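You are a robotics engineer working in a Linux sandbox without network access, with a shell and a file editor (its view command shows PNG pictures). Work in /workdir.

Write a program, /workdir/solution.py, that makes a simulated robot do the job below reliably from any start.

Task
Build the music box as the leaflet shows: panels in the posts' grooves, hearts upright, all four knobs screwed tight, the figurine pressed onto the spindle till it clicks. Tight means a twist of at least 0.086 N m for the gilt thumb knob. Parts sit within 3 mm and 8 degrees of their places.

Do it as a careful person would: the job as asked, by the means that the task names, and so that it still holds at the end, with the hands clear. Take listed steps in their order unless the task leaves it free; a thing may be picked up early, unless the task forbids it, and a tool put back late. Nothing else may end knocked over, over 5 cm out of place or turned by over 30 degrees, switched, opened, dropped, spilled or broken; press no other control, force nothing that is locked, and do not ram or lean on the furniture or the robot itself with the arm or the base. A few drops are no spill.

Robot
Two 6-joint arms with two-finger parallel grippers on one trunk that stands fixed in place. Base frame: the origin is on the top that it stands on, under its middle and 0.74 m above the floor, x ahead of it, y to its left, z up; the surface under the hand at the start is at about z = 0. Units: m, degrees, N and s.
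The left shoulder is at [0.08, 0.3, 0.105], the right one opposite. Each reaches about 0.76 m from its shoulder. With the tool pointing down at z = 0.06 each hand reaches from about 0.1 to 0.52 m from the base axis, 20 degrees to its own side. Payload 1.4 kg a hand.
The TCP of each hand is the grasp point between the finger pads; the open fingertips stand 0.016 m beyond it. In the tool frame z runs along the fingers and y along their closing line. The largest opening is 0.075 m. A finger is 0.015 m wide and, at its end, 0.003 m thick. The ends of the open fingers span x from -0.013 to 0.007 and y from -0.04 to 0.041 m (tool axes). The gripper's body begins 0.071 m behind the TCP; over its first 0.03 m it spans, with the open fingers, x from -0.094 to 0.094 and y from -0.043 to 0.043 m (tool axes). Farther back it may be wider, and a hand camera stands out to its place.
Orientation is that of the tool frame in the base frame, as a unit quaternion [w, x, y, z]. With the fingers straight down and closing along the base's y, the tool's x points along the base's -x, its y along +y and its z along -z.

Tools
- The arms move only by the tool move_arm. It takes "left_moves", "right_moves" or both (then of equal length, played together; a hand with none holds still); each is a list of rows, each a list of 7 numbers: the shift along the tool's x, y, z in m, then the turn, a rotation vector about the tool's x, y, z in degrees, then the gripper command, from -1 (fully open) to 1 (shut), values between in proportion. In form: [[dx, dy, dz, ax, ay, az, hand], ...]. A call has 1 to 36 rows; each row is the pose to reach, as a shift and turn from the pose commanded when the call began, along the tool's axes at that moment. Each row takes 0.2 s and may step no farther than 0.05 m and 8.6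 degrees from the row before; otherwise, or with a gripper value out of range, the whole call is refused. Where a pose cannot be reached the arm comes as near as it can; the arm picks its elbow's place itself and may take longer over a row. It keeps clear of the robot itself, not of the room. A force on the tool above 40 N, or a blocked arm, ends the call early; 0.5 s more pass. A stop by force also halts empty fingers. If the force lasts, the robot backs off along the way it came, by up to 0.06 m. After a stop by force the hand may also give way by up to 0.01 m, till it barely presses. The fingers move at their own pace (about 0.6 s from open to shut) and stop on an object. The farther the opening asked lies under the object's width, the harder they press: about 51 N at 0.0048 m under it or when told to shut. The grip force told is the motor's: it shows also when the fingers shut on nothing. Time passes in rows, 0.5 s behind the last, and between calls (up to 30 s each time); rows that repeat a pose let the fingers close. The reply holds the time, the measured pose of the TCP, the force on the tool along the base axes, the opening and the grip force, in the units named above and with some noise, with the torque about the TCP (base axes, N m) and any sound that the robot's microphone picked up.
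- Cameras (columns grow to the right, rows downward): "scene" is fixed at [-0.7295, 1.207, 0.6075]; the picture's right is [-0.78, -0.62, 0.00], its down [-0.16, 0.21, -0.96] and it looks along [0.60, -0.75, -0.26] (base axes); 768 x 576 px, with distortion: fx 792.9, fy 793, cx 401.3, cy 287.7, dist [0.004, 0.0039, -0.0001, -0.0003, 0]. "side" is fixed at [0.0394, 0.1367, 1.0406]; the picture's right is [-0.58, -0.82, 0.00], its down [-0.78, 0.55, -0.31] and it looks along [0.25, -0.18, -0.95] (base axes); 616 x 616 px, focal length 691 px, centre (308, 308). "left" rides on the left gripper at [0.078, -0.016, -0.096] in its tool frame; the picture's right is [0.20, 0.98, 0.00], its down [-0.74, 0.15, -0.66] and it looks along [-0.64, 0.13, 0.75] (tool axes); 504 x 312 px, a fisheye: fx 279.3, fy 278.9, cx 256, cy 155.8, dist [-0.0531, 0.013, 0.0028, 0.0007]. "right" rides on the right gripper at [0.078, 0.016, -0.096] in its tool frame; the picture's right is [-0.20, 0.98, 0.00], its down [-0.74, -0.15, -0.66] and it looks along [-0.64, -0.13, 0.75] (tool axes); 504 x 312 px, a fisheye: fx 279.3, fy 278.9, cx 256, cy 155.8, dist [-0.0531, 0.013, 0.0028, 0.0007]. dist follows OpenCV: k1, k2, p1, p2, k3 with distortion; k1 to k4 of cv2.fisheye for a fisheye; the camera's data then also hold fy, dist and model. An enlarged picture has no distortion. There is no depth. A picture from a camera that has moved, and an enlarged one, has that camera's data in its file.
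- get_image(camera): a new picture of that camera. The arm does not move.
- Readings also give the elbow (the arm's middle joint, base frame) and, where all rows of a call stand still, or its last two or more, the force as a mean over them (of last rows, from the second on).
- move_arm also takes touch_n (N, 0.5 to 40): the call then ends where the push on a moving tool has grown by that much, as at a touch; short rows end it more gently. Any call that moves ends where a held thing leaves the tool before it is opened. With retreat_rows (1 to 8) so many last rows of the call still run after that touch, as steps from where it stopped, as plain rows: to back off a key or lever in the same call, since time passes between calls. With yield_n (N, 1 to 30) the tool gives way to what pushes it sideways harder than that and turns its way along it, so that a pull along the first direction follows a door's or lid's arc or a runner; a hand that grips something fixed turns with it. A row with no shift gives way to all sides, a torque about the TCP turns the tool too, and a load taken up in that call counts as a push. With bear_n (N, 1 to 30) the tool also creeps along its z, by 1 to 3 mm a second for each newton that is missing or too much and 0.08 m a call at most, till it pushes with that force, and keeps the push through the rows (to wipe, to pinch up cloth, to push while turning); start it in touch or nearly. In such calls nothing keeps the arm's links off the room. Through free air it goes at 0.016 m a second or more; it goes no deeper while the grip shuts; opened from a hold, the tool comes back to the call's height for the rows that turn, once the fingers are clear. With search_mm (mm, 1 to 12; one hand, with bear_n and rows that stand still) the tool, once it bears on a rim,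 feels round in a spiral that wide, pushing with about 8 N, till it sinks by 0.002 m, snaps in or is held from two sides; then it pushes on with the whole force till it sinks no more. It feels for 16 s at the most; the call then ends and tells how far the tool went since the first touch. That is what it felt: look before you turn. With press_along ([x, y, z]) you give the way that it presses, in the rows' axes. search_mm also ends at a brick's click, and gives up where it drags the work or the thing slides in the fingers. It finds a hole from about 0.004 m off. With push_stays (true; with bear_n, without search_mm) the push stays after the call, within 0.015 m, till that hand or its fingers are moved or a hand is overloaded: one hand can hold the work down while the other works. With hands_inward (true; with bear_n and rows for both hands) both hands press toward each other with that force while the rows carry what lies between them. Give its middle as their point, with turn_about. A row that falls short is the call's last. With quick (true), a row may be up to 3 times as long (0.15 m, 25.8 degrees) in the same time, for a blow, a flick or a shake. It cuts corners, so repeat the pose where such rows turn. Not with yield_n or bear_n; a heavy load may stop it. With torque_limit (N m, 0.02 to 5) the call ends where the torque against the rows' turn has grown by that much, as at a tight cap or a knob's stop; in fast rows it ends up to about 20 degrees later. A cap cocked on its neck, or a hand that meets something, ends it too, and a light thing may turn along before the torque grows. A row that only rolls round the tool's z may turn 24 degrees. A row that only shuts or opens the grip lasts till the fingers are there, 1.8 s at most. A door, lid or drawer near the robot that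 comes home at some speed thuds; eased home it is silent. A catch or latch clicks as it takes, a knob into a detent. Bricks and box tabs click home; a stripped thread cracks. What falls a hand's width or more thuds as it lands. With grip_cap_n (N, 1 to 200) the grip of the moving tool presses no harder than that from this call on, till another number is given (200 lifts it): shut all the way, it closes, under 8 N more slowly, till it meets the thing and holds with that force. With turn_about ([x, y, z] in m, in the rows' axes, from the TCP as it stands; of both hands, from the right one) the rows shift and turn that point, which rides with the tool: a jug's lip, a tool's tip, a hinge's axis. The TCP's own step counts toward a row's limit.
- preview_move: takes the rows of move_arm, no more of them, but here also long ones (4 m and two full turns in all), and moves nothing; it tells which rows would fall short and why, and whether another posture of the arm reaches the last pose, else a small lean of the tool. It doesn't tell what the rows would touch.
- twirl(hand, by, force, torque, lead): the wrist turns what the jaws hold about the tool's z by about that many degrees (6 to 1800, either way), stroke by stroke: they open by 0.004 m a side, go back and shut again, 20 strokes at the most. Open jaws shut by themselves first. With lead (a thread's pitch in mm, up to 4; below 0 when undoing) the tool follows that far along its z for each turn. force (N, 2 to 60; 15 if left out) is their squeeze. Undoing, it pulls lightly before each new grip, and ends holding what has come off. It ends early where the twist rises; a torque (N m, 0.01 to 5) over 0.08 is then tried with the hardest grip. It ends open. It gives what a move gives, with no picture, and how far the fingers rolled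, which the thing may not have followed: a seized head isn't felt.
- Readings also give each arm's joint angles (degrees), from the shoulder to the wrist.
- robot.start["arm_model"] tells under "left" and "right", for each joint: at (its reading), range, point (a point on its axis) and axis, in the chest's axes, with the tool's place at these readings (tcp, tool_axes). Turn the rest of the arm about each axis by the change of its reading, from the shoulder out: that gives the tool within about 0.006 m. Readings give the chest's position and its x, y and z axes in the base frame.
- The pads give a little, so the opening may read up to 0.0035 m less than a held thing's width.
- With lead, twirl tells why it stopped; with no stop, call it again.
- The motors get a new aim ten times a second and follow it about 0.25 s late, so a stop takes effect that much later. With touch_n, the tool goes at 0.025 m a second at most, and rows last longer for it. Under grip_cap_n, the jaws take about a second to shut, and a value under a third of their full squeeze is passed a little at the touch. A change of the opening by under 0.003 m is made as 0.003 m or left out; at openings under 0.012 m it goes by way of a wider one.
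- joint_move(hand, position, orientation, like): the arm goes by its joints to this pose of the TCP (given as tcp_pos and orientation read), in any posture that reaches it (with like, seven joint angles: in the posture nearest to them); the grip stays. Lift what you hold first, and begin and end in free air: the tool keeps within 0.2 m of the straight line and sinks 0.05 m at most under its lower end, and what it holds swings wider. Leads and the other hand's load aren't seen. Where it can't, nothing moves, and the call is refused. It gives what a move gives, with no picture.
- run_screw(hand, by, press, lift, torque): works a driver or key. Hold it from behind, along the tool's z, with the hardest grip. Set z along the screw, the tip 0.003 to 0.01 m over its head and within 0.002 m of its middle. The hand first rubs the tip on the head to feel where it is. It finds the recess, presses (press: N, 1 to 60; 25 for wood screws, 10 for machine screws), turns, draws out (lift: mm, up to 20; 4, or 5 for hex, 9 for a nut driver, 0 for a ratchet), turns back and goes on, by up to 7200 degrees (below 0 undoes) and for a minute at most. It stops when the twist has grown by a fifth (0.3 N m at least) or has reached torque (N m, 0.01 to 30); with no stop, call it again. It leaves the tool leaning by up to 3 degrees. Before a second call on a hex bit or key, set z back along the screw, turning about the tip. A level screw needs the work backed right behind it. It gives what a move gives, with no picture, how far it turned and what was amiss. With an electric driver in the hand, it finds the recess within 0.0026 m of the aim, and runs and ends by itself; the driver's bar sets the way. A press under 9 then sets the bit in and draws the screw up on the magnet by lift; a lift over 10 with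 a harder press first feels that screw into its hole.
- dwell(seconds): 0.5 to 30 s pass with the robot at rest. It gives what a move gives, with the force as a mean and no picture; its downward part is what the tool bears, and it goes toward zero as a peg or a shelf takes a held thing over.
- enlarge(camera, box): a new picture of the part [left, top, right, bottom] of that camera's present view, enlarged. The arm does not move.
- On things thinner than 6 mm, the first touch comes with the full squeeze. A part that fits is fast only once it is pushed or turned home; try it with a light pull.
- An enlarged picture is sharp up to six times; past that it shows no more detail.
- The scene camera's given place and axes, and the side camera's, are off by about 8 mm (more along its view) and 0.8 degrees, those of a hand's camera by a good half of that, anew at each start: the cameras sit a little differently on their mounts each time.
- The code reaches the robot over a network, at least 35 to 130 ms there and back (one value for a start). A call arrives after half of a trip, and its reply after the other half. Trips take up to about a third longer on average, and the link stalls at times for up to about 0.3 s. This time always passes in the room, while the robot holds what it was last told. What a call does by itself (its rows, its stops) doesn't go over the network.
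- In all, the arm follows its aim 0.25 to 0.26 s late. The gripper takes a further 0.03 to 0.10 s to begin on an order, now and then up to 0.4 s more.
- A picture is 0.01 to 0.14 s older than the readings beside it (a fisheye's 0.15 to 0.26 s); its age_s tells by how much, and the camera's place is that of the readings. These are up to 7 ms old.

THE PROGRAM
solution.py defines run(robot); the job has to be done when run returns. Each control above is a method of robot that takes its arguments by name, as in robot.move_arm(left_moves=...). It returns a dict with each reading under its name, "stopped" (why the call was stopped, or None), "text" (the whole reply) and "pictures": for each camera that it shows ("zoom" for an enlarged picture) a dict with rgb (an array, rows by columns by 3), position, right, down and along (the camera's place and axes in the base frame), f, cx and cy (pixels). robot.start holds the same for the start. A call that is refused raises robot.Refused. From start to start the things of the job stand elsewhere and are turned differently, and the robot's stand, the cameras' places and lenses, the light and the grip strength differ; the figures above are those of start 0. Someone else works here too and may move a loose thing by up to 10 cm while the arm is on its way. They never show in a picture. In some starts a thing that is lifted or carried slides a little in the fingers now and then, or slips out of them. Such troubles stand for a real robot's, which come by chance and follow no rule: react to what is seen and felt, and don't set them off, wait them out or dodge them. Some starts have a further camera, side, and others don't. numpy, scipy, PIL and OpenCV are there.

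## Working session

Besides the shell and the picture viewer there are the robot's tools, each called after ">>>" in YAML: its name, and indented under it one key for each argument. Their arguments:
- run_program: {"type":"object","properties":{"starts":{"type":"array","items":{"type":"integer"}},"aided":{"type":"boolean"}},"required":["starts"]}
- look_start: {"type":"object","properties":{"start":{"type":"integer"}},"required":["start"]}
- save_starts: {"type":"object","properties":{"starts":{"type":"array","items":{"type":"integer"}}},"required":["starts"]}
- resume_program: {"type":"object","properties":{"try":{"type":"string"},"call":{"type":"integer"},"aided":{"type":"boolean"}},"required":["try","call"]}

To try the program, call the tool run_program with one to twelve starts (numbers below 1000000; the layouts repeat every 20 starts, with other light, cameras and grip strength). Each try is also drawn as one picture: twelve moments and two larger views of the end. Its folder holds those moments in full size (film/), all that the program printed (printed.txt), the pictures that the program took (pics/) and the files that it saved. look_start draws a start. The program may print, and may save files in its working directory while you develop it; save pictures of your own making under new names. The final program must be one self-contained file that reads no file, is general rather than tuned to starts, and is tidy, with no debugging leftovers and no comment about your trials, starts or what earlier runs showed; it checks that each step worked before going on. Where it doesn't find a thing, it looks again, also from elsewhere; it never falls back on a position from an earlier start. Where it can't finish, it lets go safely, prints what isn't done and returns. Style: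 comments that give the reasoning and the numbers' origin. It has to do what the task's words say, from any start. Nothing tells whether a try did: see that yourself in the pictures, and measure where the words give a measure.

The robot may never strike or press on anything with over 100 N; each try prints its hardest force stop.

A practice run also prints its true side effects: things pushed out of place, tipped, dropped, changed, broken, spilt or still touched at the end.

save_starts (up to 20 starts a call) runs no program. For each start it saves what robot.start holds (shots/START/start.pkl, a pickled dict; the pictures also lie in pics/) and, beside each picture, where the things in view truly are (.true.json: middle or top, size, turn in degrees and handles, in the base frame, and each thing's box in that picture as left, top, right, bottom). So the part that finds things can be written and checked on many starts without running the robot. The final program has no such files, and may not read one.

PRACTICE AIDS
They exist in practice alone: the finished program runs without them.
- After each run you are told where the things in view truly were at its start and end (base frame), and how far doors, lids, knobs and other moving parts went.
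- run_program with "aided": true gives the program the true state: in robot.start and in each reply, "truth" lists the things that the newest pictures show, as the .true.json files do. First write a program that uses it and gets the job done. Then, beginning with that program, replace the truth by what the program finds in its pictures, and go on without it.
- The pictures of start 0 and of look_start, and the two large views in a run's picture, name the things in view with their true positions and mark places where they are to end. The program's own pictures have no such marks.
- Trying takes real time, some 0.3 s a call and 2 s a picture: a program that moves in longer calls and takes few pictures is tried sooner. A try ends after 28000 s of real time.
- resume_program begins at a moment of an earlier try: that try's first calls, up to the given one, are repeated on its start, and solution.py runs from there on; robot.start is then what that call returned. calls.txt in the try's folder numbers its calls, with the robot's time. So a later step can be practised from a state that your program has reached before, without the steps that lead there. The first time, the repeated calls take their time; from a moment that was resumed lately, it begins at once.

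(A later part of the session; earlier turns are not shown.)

>>> run_program:
  starts: [68,85,86,90,67,79]

```text
start 68: the program ran to its end; ended at 1528 s after 752 calls; force stops 0; side effects: none; picture: runs/036_start68/film.png
truly, at the start (base frame, m): musical movement middle [0.347, 0.142, 0.054], turned -55.0 degrees; grooved corner post middle [0.494, -0.01, 0.043], turned 81.0 degrees; grooved corner post middle [0.442, 0.069, 0.043], turned 176.0 degrees; grooved corner post middle [0.261, -0.113, 0.043], turned -5.0 degrees; grooved corner post middle [0.187, 0.007, 0.043], turned -161.0 degrees; long striped panel middle [0.42, 0.24, 0.041], turned -90.0 degrees; long striped panel middle [0.36, 0.24, 0.041], turned -90.0 degrees; short striped panel middle [0.3, 0.24, 0.041], turned -90.0 degrees; short striped panel middle [0.24, 0.24, 0.041], turned -90.0 degrees; music box deck middle [0.385, -0.295, 0.027], turned -90.0 degrees; gilt thumb knob middle [0.27, -0.22, 0.028], turned -90.0 degrees; gilt thumb knob middle [0.27, -0.275, 0.028], turned -90.0 degrees; gilt thumb knob middle [0.27, -0.33, 0.028], turned -90.0 degrees; gilt thumb knob middle [0.27, -0.385, 0.028], turned -90.0 degrees; turntable figurine middle [0.523, -0.366, 0.022], turned 53.0 degrees; pink baby t-shirt middle [0.268, 0.476, 0.034], its own corners (two of the hem, then the upper outer ends) [[0.22, 0.437, 0.002], [0.251, 0.454, 0.002], [0.348, 0.425, 0.006], [0.231, 0.566, 0.001]], the middle of its top edge [0.348, 0.519, 0.008], 23% lying open
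truly, at the end (base frame, m): musical movement middle [0.345, -0.07, 0.067], turned -91.0 degrees; grooved corner post middle [0.309, -0.117, 0.053], turned 0.0 degrees; grooved corner post middle [0.382, -0.023, 0.053], turned 180.0 degrees; grooved corner post middle [0.309, -0.022, 0.053], turned -91.0 degrees; grooved corner post middle [0.381, -0.119, 0.053], turned 90.0 degrees; long striped panel middle [0.381, -0.07, 0.054], turned -90.0 degrees; long striped panel middle [0.309, -0.07, 0.054], turned -90.0 degrees; short striped panel middle [0.345, -0.022, 0.054], turned 0.0 degrees; short striped panel middle [0.344, -0.118, 0.054], turned 179.0 degrees; music box deck middle [0.345, -0.07, 0.086], turned -91.0 degrees; gilt thumb knob middle [0.31, -0.022, 0.093], turned 29.0 degrees; gilt thumb knob middle [0.381, -0.118, 0.093], turned 37.0 degrees; gilt thumb knob middle [0.309, -0.118, 0.093], turned 95.0 degrees; gilt thumb knob middle [0.382, -0.022, 0.093], turned 37.0 degrees; turntable figurine middle [0.345, -0.07, 0.127], turned -91.0 degrees; pink baby t-shirt middle [0.268, 0.476, 0.034], its own corners (two of the hem, then the upper outer ends) [[0.22, 0.437, 0.002], [0.251, 0.454, 0.002], [0.348, 0.425, 0.006], [0.231, 0.566, 0.001]], the middle of its top edge [0.348, 0.519, 0.008], 23% lying open
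Setback: the fingers missed the figurine
The music box is built.

start 85: the program ran to its end; ended at 1559 s after 795 calls; force stops 0; side effects: none; picture: runs/036_start85/film.png
truly, at the start (base frame, m): musical movement middle [0.464, -0.022, 0.054], turned -170.0 degrees; grooved corner post middle [0.446, -0.153, 0.043], turned 152.0 degrees; grooved corner post middle [0.494, -0.124, 0.043], turned 97.0 degrees; grooved corner post middle [0.252, -0.099, 0.043], turned -89.0 degrees; grooved corner post middle [0.136, 0.028, 0.01], turned 84.0 degrees; long striped panel middle [0.42, 0.24, 0.041], turned -90.0 degrees; long striped panel middle [0.36, 0.24, 0.041], turned -90.0 degrees; short striped panel middle [0.3, 0.24, 0.041], turned -90.0 degrees; short striped panel middle [0.24, 0.24, 0.041], turned -90.0 degrees; music box deck middle [0.431, -0.298, 0.027], turned 37.0 degrees; gilt thumb knob middle [0.27, -0.22, 0.028], turned -90.0 degrees; gilt thumb knob middle [0.27, -0.275, 0.028], turned -90.0 degrees; gilt thumb knob middle [0.27, -0.33, 0.028], turned -90.0 degrees; gilt thumb knob middle [0.27, -0.385, 0.028], turned -90.0 degrees; turntable figurine middle [0.346, -0.435, 0.034], turned -21.0 degrees; pink baby t-shirt middle [0.268, 0.476, 0.034], its own corners (two of the hem, then the upper outer ends) [[0.22, 0.437, 0.002], [0.251, 0.454, 0.002], [0.348, 0.425, 0.006], [0.231, 0.566, 0.001]], the middle of its top edge [0.348, 0.519, 0.008], 23% lying open
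truly, at the end (base frame, m): musical movement middle [0.345, -0.07, 0.067], turned -91.0 degrees; grooved corner post middle [0.381, -0.118, 0.053], turned 91.0 degrees; grooved corner post middle [0.382, -0.023, 0.053], turned 179.0 degrees; grooved corner post middle [0.31, -0.021, 0.053], turned -91.0 degrees; grooved corner post middle [0.308, -0.117, 0.053], turned -1.0 degrees; long striped panel middle [0.309, -0.069, 0.054], turned -91.0 degrees; long striped panel middle [0.381, -0.07, 0.054], turned -91.0 degrees; short striped panel middle [0.345, -0.022, 0.054], turned -1.0 degrees; short striped panel middle [0.344, -0.118, 0.054], turned 179.0 degrees; music box deck middle [0.345, -0.07, 0.086], turned 89.0 degrees; gilt thumb knob middle [0.31, -0.022, 0.093], turned -10.0 degrees; gilt thumb knob middle [0.382, -0.022, 0.093], turned 23.0 degrees; gilt thumb knob middle [0.381, -0.118, 0.093], turned 54.0 degrees; gilt thumb knob middle [0.309, -0.118, 0.093], turned 76.0 degrees; turntable figurine middle [0.345, -0.07, 0.127], turned -91.0 degrees; pink baby t-shirt middle [0.268, 0.476, 0.034], its own corners (two of the hem, then the upper outer ends) [[0.22, 0.437, 0.002], [0.251, 0.454, 0.002], [0.348, 0.425, 0.006], [0.231, 0.566, 0.001]], the middle of its top edge [0.348, 0.519, 0.008], 23% lying open
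Setback: the movement has shifted in the fingers
Setback: the right arm stopped: stopped in row 6 (right hand): the held thing left the tool; the commanded pose is now the measured one
The music box is built.

start 86: the program ran to its end; ended at 1771 s after 822 calls; force stops 0; side effects: none; picture: runs/036_start86/film.png
truly, at the start (base frame, m): musical movement middle [0.379, 0.216, 0.054], turned 71.0 degrees; grooved corner post middle [0.423, 0.033, 0.043], turned 81.0 degrees; grooved corner post middle [0.443, 0.196, 0.043], turned 5.0 degrees; grooved corner post middle [0.134, 0.19, 0.01], turned -82.0 degrees; grooved corner post middle [0.2, -0.021, 0.043], turned -156.0 degrees; long striped panel middle [0.42, 0.34, 0.041], turned -90.0 degrees; long striped panel middle [0.36, 0.34, 0.041], turned -90.0 degrees; short striped panel middle [0.3, 0.34, 0.041], turned -90.0 degrees; short striped panel middle [0.24, 0.34, 0.041], turned -90.0 degrees; music box deck middle [0.449, -0.345, 0.027], turned -28.0 degrees; gilt thumb knob middle [0.27, -0.12, 0.028], turned -90.0 degrees; gilt thumb knob middle [0.27, -0.175, 0.028], turned -90.0 degrees; gilt thumb knob middle [0.27, -0.23, 0.028], turned -90.0 degrees; gilt thumb knob middle [0.27, -0.285, 0.028], turned -90.0 degrees; turntable figurine middle [0.319, -0.344, 0.034], turned 175.0 degrees; rose-print napkin middle [0.29, -0.523, 0.018], its own corners [[0.259, -0.455, 0.001], [0.165, -0.549, 0.003], [0.4, -0.551, 0.001], [0.365, -0.447, 0.002]], 27% lying open
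truly, at the end (base frame, m): musical movement middle [0.345, 0.03, 0.067], turned -91.0 degrees; grooved corner post middle [0.308, -0.018, 0.053], turned -2.0 degrees; grooved corner post middle [0.31, 0.078, 0.053], turned -91.0 degrees; grooved corner post middle [0.382, 0.077, 0.053], turned 180.0 degrees; grooved corner post middle [0.381, -0.019, 0.053], turned 89.0 degrees; long striped panel middle [0.309, 0.03, 0.054], turned 89.0 degrees; long striped panel middle [0.381, 0.029, 0.054], turned 89.0 degrees; short striped panel middle [0.345, -0.019, 0.054], turned 179.0 degrees; short striped panel middle [0.345, 0.078, 0.054], turned 180.0 degrees; music box deck middle [0.346, 0.03, 0.086], turned 89.0 degrees; gilt thumb knob middle [0.309, 0.078, 0.093], turned -63.0 degrees; gilt thumb knob middle [0.381, 0.078, 0.093], turned 12.0 degrees; gilt thumb knob middle [0.381, -0.018, 0.093], turned -13.0 degrees; gilt thumb knob middle [0.309, -0.018, 0.093], turned 40.0 degrees; turntable figurine middle [0.345, 0.03, 0.127], turned 102.0 degrees; rose-print napkin middle [0.29, -0.523, 0.018], its own corners [[0.259, -0.455, 0.001], [0.165, -0.549, 0.003], [0.4, -0.551, 0.001], [0.365, -0.447, 0.002]], 27% lying open
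Setback: the right arm stopped: it fell short
Setback: the figurine has shifted in the fingers
Setback: the figurine does not go home
Setback: the figurine has shifted in the fingers
Setback: the figurine has shifted in the fingers
Setback: the figurine has shifted in the fingers
Setback: the figurine has shifted in the fingers
Not built in: figurine

start 90: the program ran to its end; ended at 1573 s after 747 calls; force stops 0; side effects: none; picture: runs/036_start90/film.png
truly, at the start (base frame, m): musical movement middle [0.322, 0.15, 0.054], turned 8.0 degrees; grooved corner post middle [0.466, 0.124, 0.043], turned 148.0 degrees; grooved corner post middle [0.407, 0.148, 0.043], turned 65.0 degrees; grooved corner post middle [0.211, -0.096, 0.043], turned -18.0 degrees; grooved corner post middle [0.144, -0.155, 0.01], turned -56.0 degrees; long striped panel middle [0.42, 0.24, 0.041], turned -90.0 degrees; long striped panel middle [0.36, 0.24, 0.041], turned -90.0 degrees; short striped panel middle [0.3, 0.24, 0.041], turned -90.0 degrees; short striped panel middle [0.24, 0.24, 0.041], turned -90.0 degrees; music box deck middle [0.368, -0.319, 0.027], turned -3.0 degrees; gilt thumb knob middle [0.27, -0.22, 0.028], turned -90.0 degrees; gilt thumb knob middle [0.27, -0.275, 0.028], turned -90.0 degrees; gilt thumb knob middle [0.27, -0.33, 0.028], turned -90.0 degrees; gilt thumb knob middle [0.27, -0.385, 0.028], turned -90.0 degrees; turntable figurine middle [0.412, -0.555, 0.013], turned 93.0 degrees; pink baby t-shirt middle [0.268, 0.476, 0.034], its own corners (two of the hem, then the upper outer ends) [[0.22, 0.437, 0.002], [0.251, 0.454, 0.002], [0.348, 0.425, 0.006], [0.231, 0.566, 0.001]], the middle of its top edge [0.348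, 0.519, 0.008], 23% lying open
truly, at the end (base frame, m): musical movement middle [0.345, -0.07, 0.067], turned -90.0 degrees; grooved corner post middle [0.382, -0.023, 0.053], turned 179.0 degrees; grooved corner post middle [0.31, -0.022, 0.053], turned -92.0 degrees; grooved corner post middle [0.309, -0.117, 0.053], turned -1.0 degrees; grooved corner post middle [0.381, -0.119, 0.053], turned 89.0 degrees; long striped panel middle [0.381, -0.07, 0.054], turned -91.0 degrees; long striped panel middle [0.309, -0.069, 0.054], turned -90.0 degrees; short striped panel middle [0.345, -0.118, 0.054], turned 178.0 degrees; short striped panel middle [0.346, -0.023, 0.054], turned -1.0 degrees; music box deck middle [0.345, -0.07, 0.086], turned -91.0 degrees; gilt thumb knob middle [0.309, -0.118, 0.093], turned 24.0 degrees; gilt thumb knob middle [0.31, -0.022, 0.093], turned 77.0 degrees; gilt thumb knob middle [0.381, -0.118, 0.093], turned 67.0 degrees; gilt thumb knob middle [0.382, -0.022, 0.093], turned 26.0 degrees; turntable figurine middle [0.345, -0.07, 0.127], turned -89.0 degrees; pink baby t-shirt middle [0.268, 0.476, 0.034], its own corners (two of the hem, then the upper outer ends) [[0.22, 0.437, 0.002], [0.251, 0.454, 0.002], [0.348, 0.425, 0.006], [0.231, 0.566, 0.001]], the middle of its top edge [0.348, 0.519, 0.008], 23% lying open
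The music box is built.

start 67: the program ran to its end; ended at 1335 s after 667 calls; force stops 0; side effects: none; picture: runs/036_start67/film.png
truly, at the start (base frame, m): musical movement middle [0.488, 0.003, 0.054], turned -102.0 degrees; grooved corner post middle [0.294, 0.039, 0.043], turned -100.0 degrees; grooved corner post middle [0.473, -0.106, 0.043], turned 135.0 degrees; grooved corner post middle [0.251, -0.057, 0.043], turned 31.0 degrees; grooved corner post middle [0.22, -0.147, 0.043], turned -120.0 degrees; long striped panel middle [0.42, 0.14, 0.041], turned -90.0 degrees; long striped panel middle [0.36, 0.14, 0.041], turned -90.0 degrees; short striped panel middle [0.3, 0.14, 0.041], turned -90.0 degrees; short striped panel middle [0.24, 0.14, 0.041], turned -90.0 degrees; music box deck middle [0.481, -0.476, 0.027], turned -164.0 degrees; gilt thumb knob middle [0.27, -0.32, 0.028], turned -90.0 degrees; gilt thumb knob middle [0.27, -0.375, 0.028], turned -90.0 degrees; gilt thumb knob middle [0.27, -0.43, 0.028], turned -90.0 degrees; gilt thumb knob middle [0.27, -0.485, 0.028], turned -90.0 degrees; turntable figurine middle [0.305, -0.642, 0.013], turned 88.0 degrees; music box plinth middle [0.345, -0.17, 0.055], turned -90.0 degrees
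truly, at the end (base frame, m): musical movement middle [0.345, -0.17, 0.067], turned -91.0 degrees; grooved corner post middle [0.309, -0.121, 0.053], turned -91.0 degrees; grooved corner post middle [0.381, -0.219, 0.053], turned 89.0 degrees; grooved corner post middle [0.309, -0.217, 0.053], turned -1.0 degrees; grooved corner post middle [0.382, -0.122, 0.053], turned 180.0 degrees; long striped panel middle [0.382, -0.17, 0.054], turned -90.0 degrees; long striped panel middle [0.309, -0.169, 0.054], turned -90.0 degrees; short striped panel middle [0.345, -0.122, 0.054], turned 179.0 degrees; short striped panel middle [0.345, -0.218, 0.054], turned 179.0 degrees; music box deck middle [0.345, -0.17, 0.086], turned -91.0 degrees; gilt thumb knob middle [0.382, -0.123, 0.093], turned -71.0 degrees; gilt thumb knob middle [0.309, -0.218, 0.093], turned 23.0 degrees; gilt thumb knob middle [0.381, -0.219, 0.093], turned 15.0 degrees; gilt thumb knob middle [0.31, -0.122, 0.093], turned 121.0 degrees; turntable figurine middle [0.345, -0.17, 0.127], turned -90.0 degrees; pink baby t-shirt middle [0.268, 0.376, 0.034], its own corners (two of the hem, then the upper outer ends) [[0.22, 0.337, 0.002], [0.251, 0.354, 0.002], [0.348, 0.325, 0.006], [0.231, 0.466, 0.001]], the middle of its top edge [0.348, 0.419, 0.008], 23% lying open
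Setback: the fingers missed the figurine
The music box is built.

start 79: the program ran to its end; ended at 1710 s after 840 calls; force stops 0; side effects: none; picture: runs/036_start79/film.png
truly, at the start (base frame, m): musical movement middle [0.429, 0.125, 0.054], turned 163.0 degrees; grooved corner post middle [0.264, -0.079, 0.043], turned 152.0 degrees; grooved corner post middle [0.402, 0.026, 0.043], turned 153.0 degrees; grooved corner post middle [0.107, 0.068, 0.025], turned -129.0 degrees; grooved corner post middle [0.144, -0.043, 0.043], turned 108.0 degrees; long striped panel middle [0.37, 0.34, 0.041], turned -90.0 degrees; long striped panel middle [0.31, 0.34, 0.041], turned -90.0 degrees; short striped panel middle [0.25, 0.34, 0.041], turned -90.0 degrees; short striped panel middle [0.19, 0.34, 0.041], turned -90.0 degrees; music box deck middle [0.335, -0.195, 0.027], turned -90.0 degrees; gilt thumb knob middle [0.22, -0.12, 0.028], turned -90.0 degrees; gilt thumb knob middle [0.22, -0.175, 0.028], turned -90.0 degrees; gilt thumb knob middle [0.22, -0.23, 0.028], turned -90.0 degrees; gilt thumb knob middle [0.22, -0.285, 0.028], turned -90.0 degrees; turntable figurine middle [0.424, -0.291, 0.034], turned 4.0 degrees; blue project board middle [0.295, 0.03, 0.015], turned -90.0 degrees
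truly, at the end (base frame, m): musical movement middle [0.295, 0.03, 0.067], turned -91.0 degrees; grooved corner post middle [0.331, 0.077, 0.053], turned 178.0 degrees; grooved corner post middle [0.331, -0.019, 0.053], turned 90.0 degrees; grooved corner post middle [0.259, 0.078, 0.053], turned -91.0 degrees; grooved corner post middle [0.258, -0.018, 0.053], turned 0.0 degrees; long striped panel middle [0.331, 0.029, 0.054], turned 90.0 degrees; long striped panel middle [0.259, 0.03, 0.054], turned 90.0 degrees; short striped panel middle [0.296, 0.078, 0.054], turned 180.0 degrees; short striped panel middle [0.294, -0.018, 0.054], turned 179.0 degrees; music box deck middle [0.295, 0.029, 0.086], turned -91.0 degrees; gilt thumb knob middle [0.332, 0.077, 0.093], turned -38.0 degrees; gilt thumb knob middle [0.259, -0.018, 0.093], turned -152.0 degrees; gilt thumb knob middle [0.331, -0.019, 0.093], turned 30.0 degrees; gilt thumb knob middle [0.26, 0.078, 0.093], turned 51.0 degrees; turntable figurine middle [0.295, 0.03, 0.127], turned -90.0 degrees; rose-print napkin middle [0.24, -0.523, 0.018], its own corners [[0.209, -0.455, 0.001], [0.115, -0.549, 0.003], [0.35, -0.551, 0.001], [0.315, -0.447, 0.002]], 27% lying open
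Setback: the knob is not seen where it was
Setback: the right arm stopped: stopped in row 8 (right hand): the held thing left the tool; the commanded pose is now the measured one
Setback: the right arm stopped: it fell short
Setback: the figurine is not seen where it was
The music box is built.
```

```bash
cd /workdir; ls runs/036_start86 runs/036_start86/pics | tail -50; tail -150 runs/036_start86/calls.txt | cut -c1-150
```

```text
759_zoom.json
759_zoom.png
764_zoom.json
764_zoom.png
773_zoom.json
773_zoom.png
781_zoom.json
781_zoom.png
785_zoom.json
785_zoom.png
790_zoom.json
790_zoom.png
801_zoom.json
801_zoom.png
805_zoom.json
805_zoom.png
809_zoom.json
809_zoom.png
810_zoom.json
810_zoom.png
822_zoom.json
822_zoom.png
824_zoom.json
824_zoom.png
825_zoom.json
825_zoom.png
829_zoom.json
829_zoom.png
833_zoom.json
833_zoom.png
835_zoom.json
835_zoom.png
836_zoom.json
836_zoom.png
842_zoom.json
842_zoom.png
846_zoom.json
846_zoom.png
848_zoom.json
848_zoom.png
849_zoom.json
849_zoom.png
855_zoom.json
855_zoom.png
864_zoom.json
864_zoom.png
871_zoom.json
871_zoom.png
880_zoom.json
880_zoom.png
673 1508.9 s move_arm
674 1510.0 s move_arm
675 1510.1 s enlarge
676 1511.2 s move_arm
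677 1514.5 s move_arm
678 1515.5 s move_arm
679 1516.9 s move_arm
680 1517.9 s move_arm
681 1519.4 s move_arm
682 1520.2 s joint_move
683 1521.9 s move_arm
684 1523.3 s move_arm
685 1526.6 s move_arm
686 1527.7 s move_arm
687 1528.5 s move_arm
688 1529.6 s move_arm
689 1531.6 s move_arm
690 1531.8 s enlarge
691 1533.9 s joint_move
692 1537.5 s move_arm
693 1540.9 s move_arm
694 1541.7 s joint_move
695 1541.9 s enlarge
696 1544.2 s move_arm
697 1545.9 s move_arm
698 1546.9 s move_arm
699 1547.0 s enlarge
700 1549.4 s move_arm
701 1558.9 s move_arm
702 1560.4 s move_arm
703 1561.2 s joint_move
704 1561.4 s enlarge
705 1563.0 s move_arm
706 1563.9 s move_arm
707 1564.8 s move_arm
708 1566.9 s move_arm
709 1567.7 s move_arm
710 1570.1 s joint_move
711 1577.9 s move_arm
712 1579.4 s move_arm
713 1579.5 s enlarge
714 1582.1 s move_arm
715 1583.6 s move_arm
716 1584.5 s move_arm
717 1585.5 s move_arm
718 1587.6 s move_arm
719 1589.7 s joint_move
720 1591.1 s move_arm
721 1591.2 s enlarge
722 1593.6 s move_arm
723 1595.2 s move_arm
724 1596.8 s move_arm
725 1596.9 s enlarge
726 1599.3 s move_arm
727 1608.6 s move_arm
728 1610.0 s move_arm
729 1610.9 s joint_move
730 1611.0 s enlarge
731 1613.1 s move_arm
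732 1614.9 s move_arm
733 1615.8 s move_arm
734 1616.9 s move_arm
735 1619.5 s move_arm
736 1620.6 s joint_move
737 1628.6 s move_arm
738 1630.2 s move_arm
739 1633.8 s move_arm
740 1633.9 s enlarge
741 1635.7 s move_arm
742 1638.9 s move_arm
743 1640.5 s move_arm
744 1640.6 s enlarge
745 1641.9 s move_arm
746 1643.9 s move_arm
747 1648.8 s move_arm
748 1649.0 s enlarge
749 1649.6 s enlarge
750 1651.3 s move_arm
751 1652.8 s move_arm
752 1654.5 s move_arm
753 1656.1 s move_arm
754 1657.7 s move_arm
755 1659.4 s move_arm
756 1661.3 s move_arm
757 1663.1 s move_arm
758 1664.0 s move_arm
759 1665.0 s move_arm
760 1667.7 s move_arm
761 1667.8 s enlarge
762 1671.7 s move_arm
763 1671.9 s enlarge
764 1672.0 s enlarge
765 1676.0 s move_arm
766 1679.2 s move_arm
767 1680.3 s move_arm
768 1680.4 s enlarge
769 1681.4 s move_arm
770 1682.4 s move_arm
771 1685.1 s move_arm
772 1685.2 s enlarge
773 1689.7 s move_arm
774 1689.8 s enlarge
775 1690.0 s enlarge
776 1694.0 s move_arm
777 1697.2 s move_arm
778 1698.9 s move_arm
779 1700.6 s move_arm
780 1700.8 s enlarge
781 1701.7 s move_arm
782 1702.8 s move_arm
783 1705.4 s move_arm
784 1705.6 s enlarge
785 1709.7 s move_arm
786 1709.9 s enlarge
787 1710.1 s enlarge
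788 1711.1 s move_arm
789 1713.2 s move_arm
790 1716.8 s move_arm
791 1720.1 s move_arm
792 1721.8 s move_arm
793 1722.0 s enlarge
794 1722.9 s move_arm
795 1724.0 s move_arm
796 1726.0 s move_arm
797 1727.7 s move_arm
798 1728.6 s joint_move
799 1731.8 s move_arm
800 1733.5 s move_arm
801 1735.0 s move_arm
802 1735.2 s enlarge
803 1736.1 s move_arm
804 1737.5 s move_arm
805 1739.8 s move_arm
806 1742.1 s move_arm
807 1745.4 s move_arm
808 1746.9 s move_arm
809 1747.0 s enlarge
810 1748.0 s move_arm
811 1749.0 s move_arm
812 1751.3 s move_arm
813 1752.4 s joint_move
814 1754.5 s move_arm
815 1757.7 s move_arm
816 1759.4 s move_arm
817 1760.6 s move_arm
818 1760.8 s enlarge
819 1761.7 s move_arm
820 1762.8 s move_arm
821 1765.0 s move_arm
822 1771.1 s move_arm
```

View /workdir/runs/036_start86/film.png

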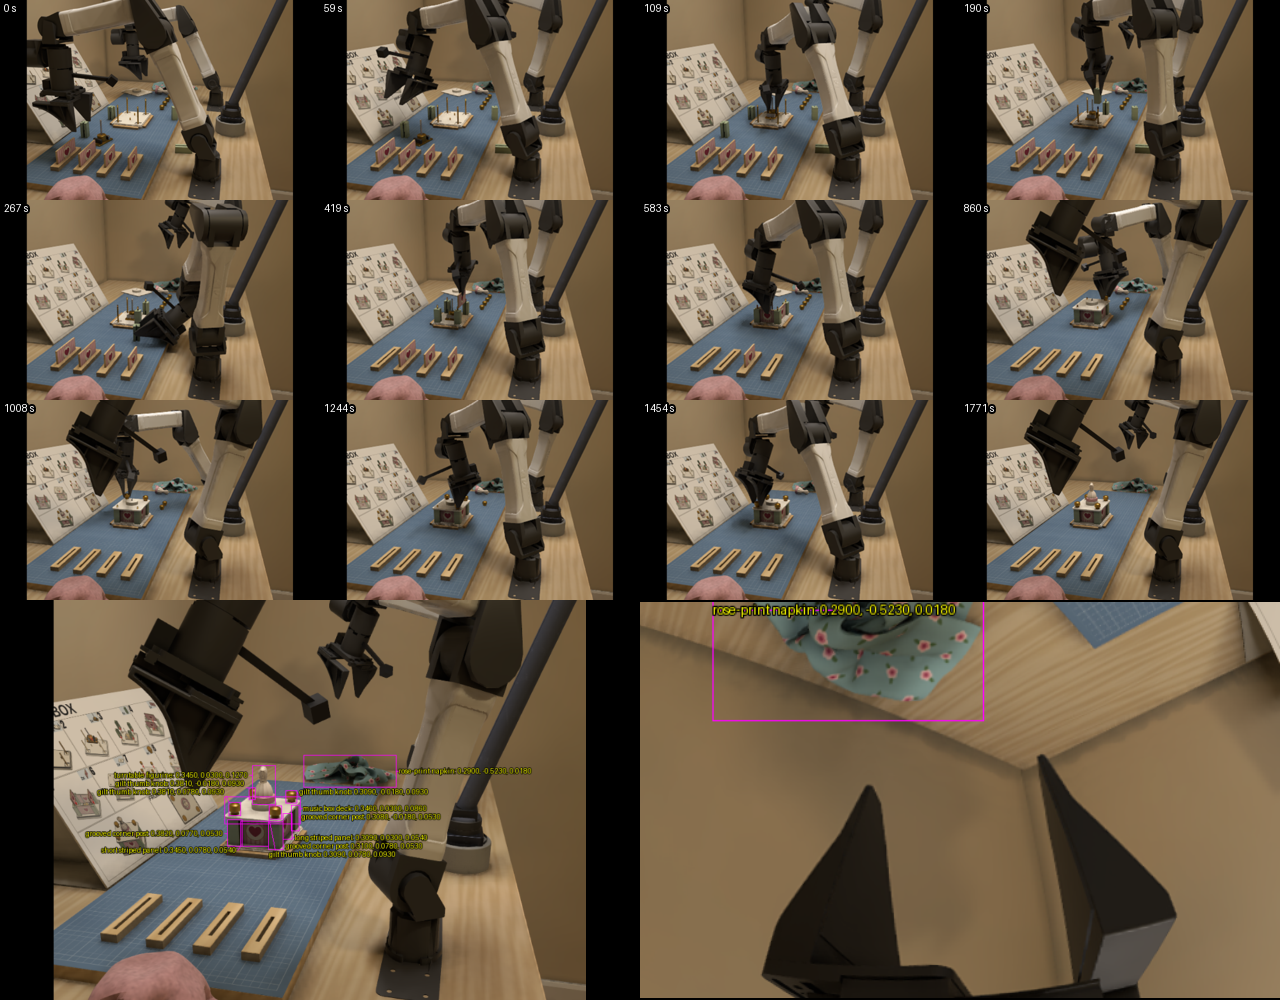

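```bash
cd /workdir && ls runs/036_start86/pics/*zoom.png | tail -30 | xargs -n1 basename | tr '\n' ' '; python3 - <<'E'
import glob,cv2,numpy as np
fs=sorted(glob.glob('/workdir/runs/036_start86/pics/*zoom.png'))[-30:]
ims=[]
for f in fs:
    im=cv2.resize(cv2.imread(f),(252,252));cv2.putText(im,f.split('/')[-1][:3],(4,16),0,.6,(0,255,255),2);ims.append(im)
cv2.imwrite('/workdir/v/m86.png',np.vstack([np.hstack(ims[i:i+6]) for i in range(0,30,6)]))
E
```

```text
660_zoom.png 661_zoom.png 734_zoom.png 750_zoom.png 755_zoom.png 759_zoom.png 764_zoom.png 773_zoom.png 781_zoom.png 785_zoom.png 790_zoom.png 801_zoom.png 805_zoom.png 809_zoom.png 810_zoom.png 822_zoom.png 824_zoom.png 825_zoom.png 829_zoom.png 833_zoom.png 835_zoom.png 836_zoom.png 842_zoom.png 846_zoom.png 848_zoom.png 849_zoom.png 855_zoom.png 864_zoom.png 871_zoom.png 880_zoom.png 
```

View /workdir/v/m86.png

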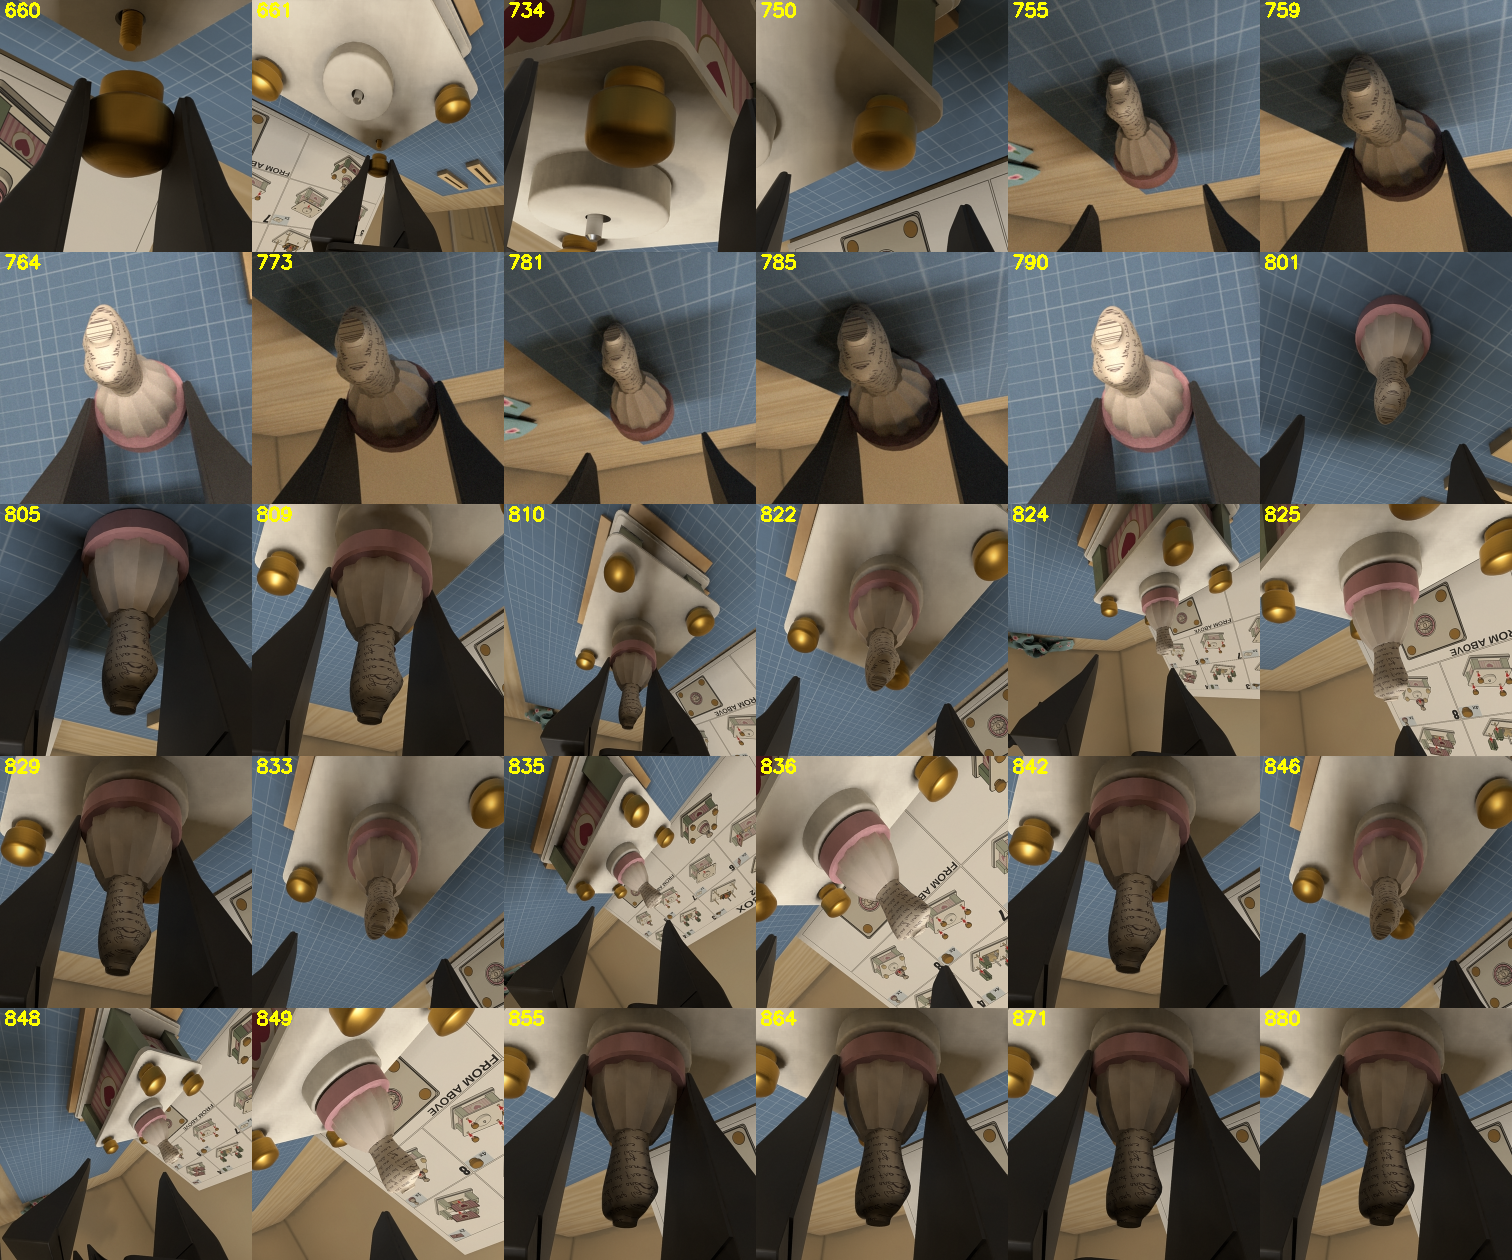

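```bash
cd /workdir && cp solution.py /tmp/final_036.py && cat > solution.py <<'E'
import numpy as np
from scipy.spatial.transform import Rotation
def run(robot):
    r=robot.dwell(seconds=0.5)
    hand=min(('left','right'),key=lambda h:np.hypot(r[h+'_tcp_pos'][0]-.345,r[h+'_tcp_pos'][1]-.03))
    print(hand,r[hand+'_gripper_width'],r[hand+'_ft_torque'])
    for k in range(5):
        w,x,y,z=r[hand+'_orientation'];R=Rotation.from_quat([x,y,z,w]).as_matrix()
        v=R.T@np.array([0,0,-6.0])
        r=robot.move_arm(**{hand+'_moves':[[0,0,0,*(v*s),1] for s in (.33,.66,1,1,1)]})
        print(r[hand+'_joint angles'],r[hand+'_ft_torque'],r['stopped'],[l for l in r['text'].splitlines() if 'heard' in l])
        t=robot.get_image(camera=hand).get('truth')
        print([x for x in t if 'figurine' in str(x)] if t else None)
    robot.move_arm(**{hand+'_moves':[[0,0,0,0,0,0,-.5]]*5})
E
```

```text
(no output)
```

>>> resume_program:
  try: "036_start86"
  call: 780
  aided: true

```text
start 86: the program ran to its end; ended at 1713 s after 12 calls; force stops 0; side effects: none; picture: runs/037_start86/film.png
truly, at the start (base frame, m): musical movement middle [0.379, 0.216, 0.054], turned 71.0 degrees; grooved corner post middle [0.423, 0.033, 0.043], turned 81.0 degrees; grooved corner post middle [0.443, 0.196, 0.043], turned 5.0 degrees; grooved corner post middle [0.134, 0.19, 0.01], turned -82.0 degrees; grooved corner post middle [0.2, -0.021, 0.043], turned -156.0 degrees; long striped panel middle [0.42, 0.34, 0.041], turned -90.0 degrees; long striped panel middle [0.36, 0.34, 0.041], turned -90.0 degrees; short striped panel middle [0.3, 0.34, 0.041], turned -90.0 degrees; short striped panel middle [0.24, 0.34, 0.041], turned -90.0 degrees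; music box deck middle [0.449, -0.345, 0.027], turned -28.0 degrees; gilt thumb knob middle [0.27, -0.12, 0.028], turned -90.0 degrees; gilt thumb knob middle [0.27, -0.175, 0.028], turned -90.0 degrees; gilt thumb knob middle [0.27, -0.23, 0.028], turned -90.0 degrees; gilt thumb knob middle [0.27, -0.285, 0.028], turned -90.0 degrees; turntable figurine middle [0.319, -0.344, 0.034], turned 175.0 degrees; rose-print napkin middle [0.29, -0.523, 0.018], its own corners [[0.259, -0.455, 0.001], [0.165, -0.549, 0.003], [0.4, -0.551, 0.001], [0.365, -0.447, 0.002]], 27% lying open
truly, at the end (base frame, m): musical movement middle [0.345, 0.03, 0.067], turned -91.0 degrees; grooved corner post middle [0.308, -0.018, 0.053], turned -2.0 degrees; grooved corner post middle [0.31, 0.078, 0.053], turned -91.0 degrees; grooved corner post middle [0.382, 0.077, 0.053], turned 180.0 degrees; grooved corner post middle [0.381, -0.019, 0.053], turned 89.0 degrees; long striped panel middle [0.309, 0.03, 0.054], turned 89.0 degrees; long striped panel middle [0.381, 0.029, 0.054], turned 89.0 degrees; short striped panel middle [0.345, -0.019, 0.054], turned 179.0 degrees; short striped panel middle [0.345, 0.078, 0.054], turned 180.0 degrees; music box deck middle [0.346, 0.03, 0.086], turned 89.0 degrees; gilt thumb knob middle [0.31, 0.078, 0.093], turned -63.0 degrees; gilt thumb knob middle [0.382, 0.078, 0.093], turned 12.0 degrees; gilt thumb knob middle [0.381, -0.018, 0.093], turned -13.0 degrees; gilt thumb knob middle [0.309, -0.018, 0.093], turned 39.0 degrees; turntable figurine middle [0.345, 0.03, 0.127], turned 74.0 degrees; music box plinth middle [0.345, 0.03, 0.055], turned -91.0 degrees
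left 0.0384 [-0.06, 0.01, 0.02]
[42.9, 24.7, 0.0, 75.9, 67.7, 78.9, -36.1] [0.07, 0.03, 0.12] None []
[{'name': 'turntable figurine', 'centre': [0.345, 0.03, 0.127], 'size': [0.04, 0.04, 0.063], 'yaw': 98.0, 'tilt': 0, 'foot_top_z': [0.096, 0.159]}]
[42.9, 25.2, 0.0, 75.1, 69.2, 77.7, -42.3] [-0.01, 0.01, 0.13] None []
[{'name': 'turntable figurine', 'centre': [0.345, 0.03, 0.127], 'size': [0.04, 0.04, 0.063], 'yaw': 92.0, 'tilt': 0, 'foot_top_z': [0.096, 0.159]}]
[42.9, 25.8, 0.0, 74.1, 71.1, 76.5, -48.5] [-0.05, -0.07, 0.12] None []
[{'name': 'turntable figurine', 'centre': [0.345, 0.03, 0.127], 'size': [0.04, 0.04, 0.063], 'yaw': 86.0, 'tilt': 0, 'foot_top_z': [0.096, 0.159]}]
[42.9, 26.6, 0.0, 72.8, 73.2, 75.6, -54.6] [-0.02, -0.06, 0.11] None []
[{'name': 'turntable figurine', 'centre': [0.346, 0.03, 0.127], 'size': [0.04, 0.04, 0.063], 'yaw': 80.0, 'tilt': 1, 'foot_top_z': [0.096, 0.159]}]
[42.9, 27.0, 0.0, 72.2, 74.8, 74.8, -60.7] [-0.04, -0.04, 0.11] None []
[{'name': 'turntable figurine', 'centre': [0.346, 0.03, 0.127], 'size': [0.04, 0.04, 0.063], 'yaw': 74.0, 'tilt': 1, 'foot_top_z': [0.096, 0.159]}]
```

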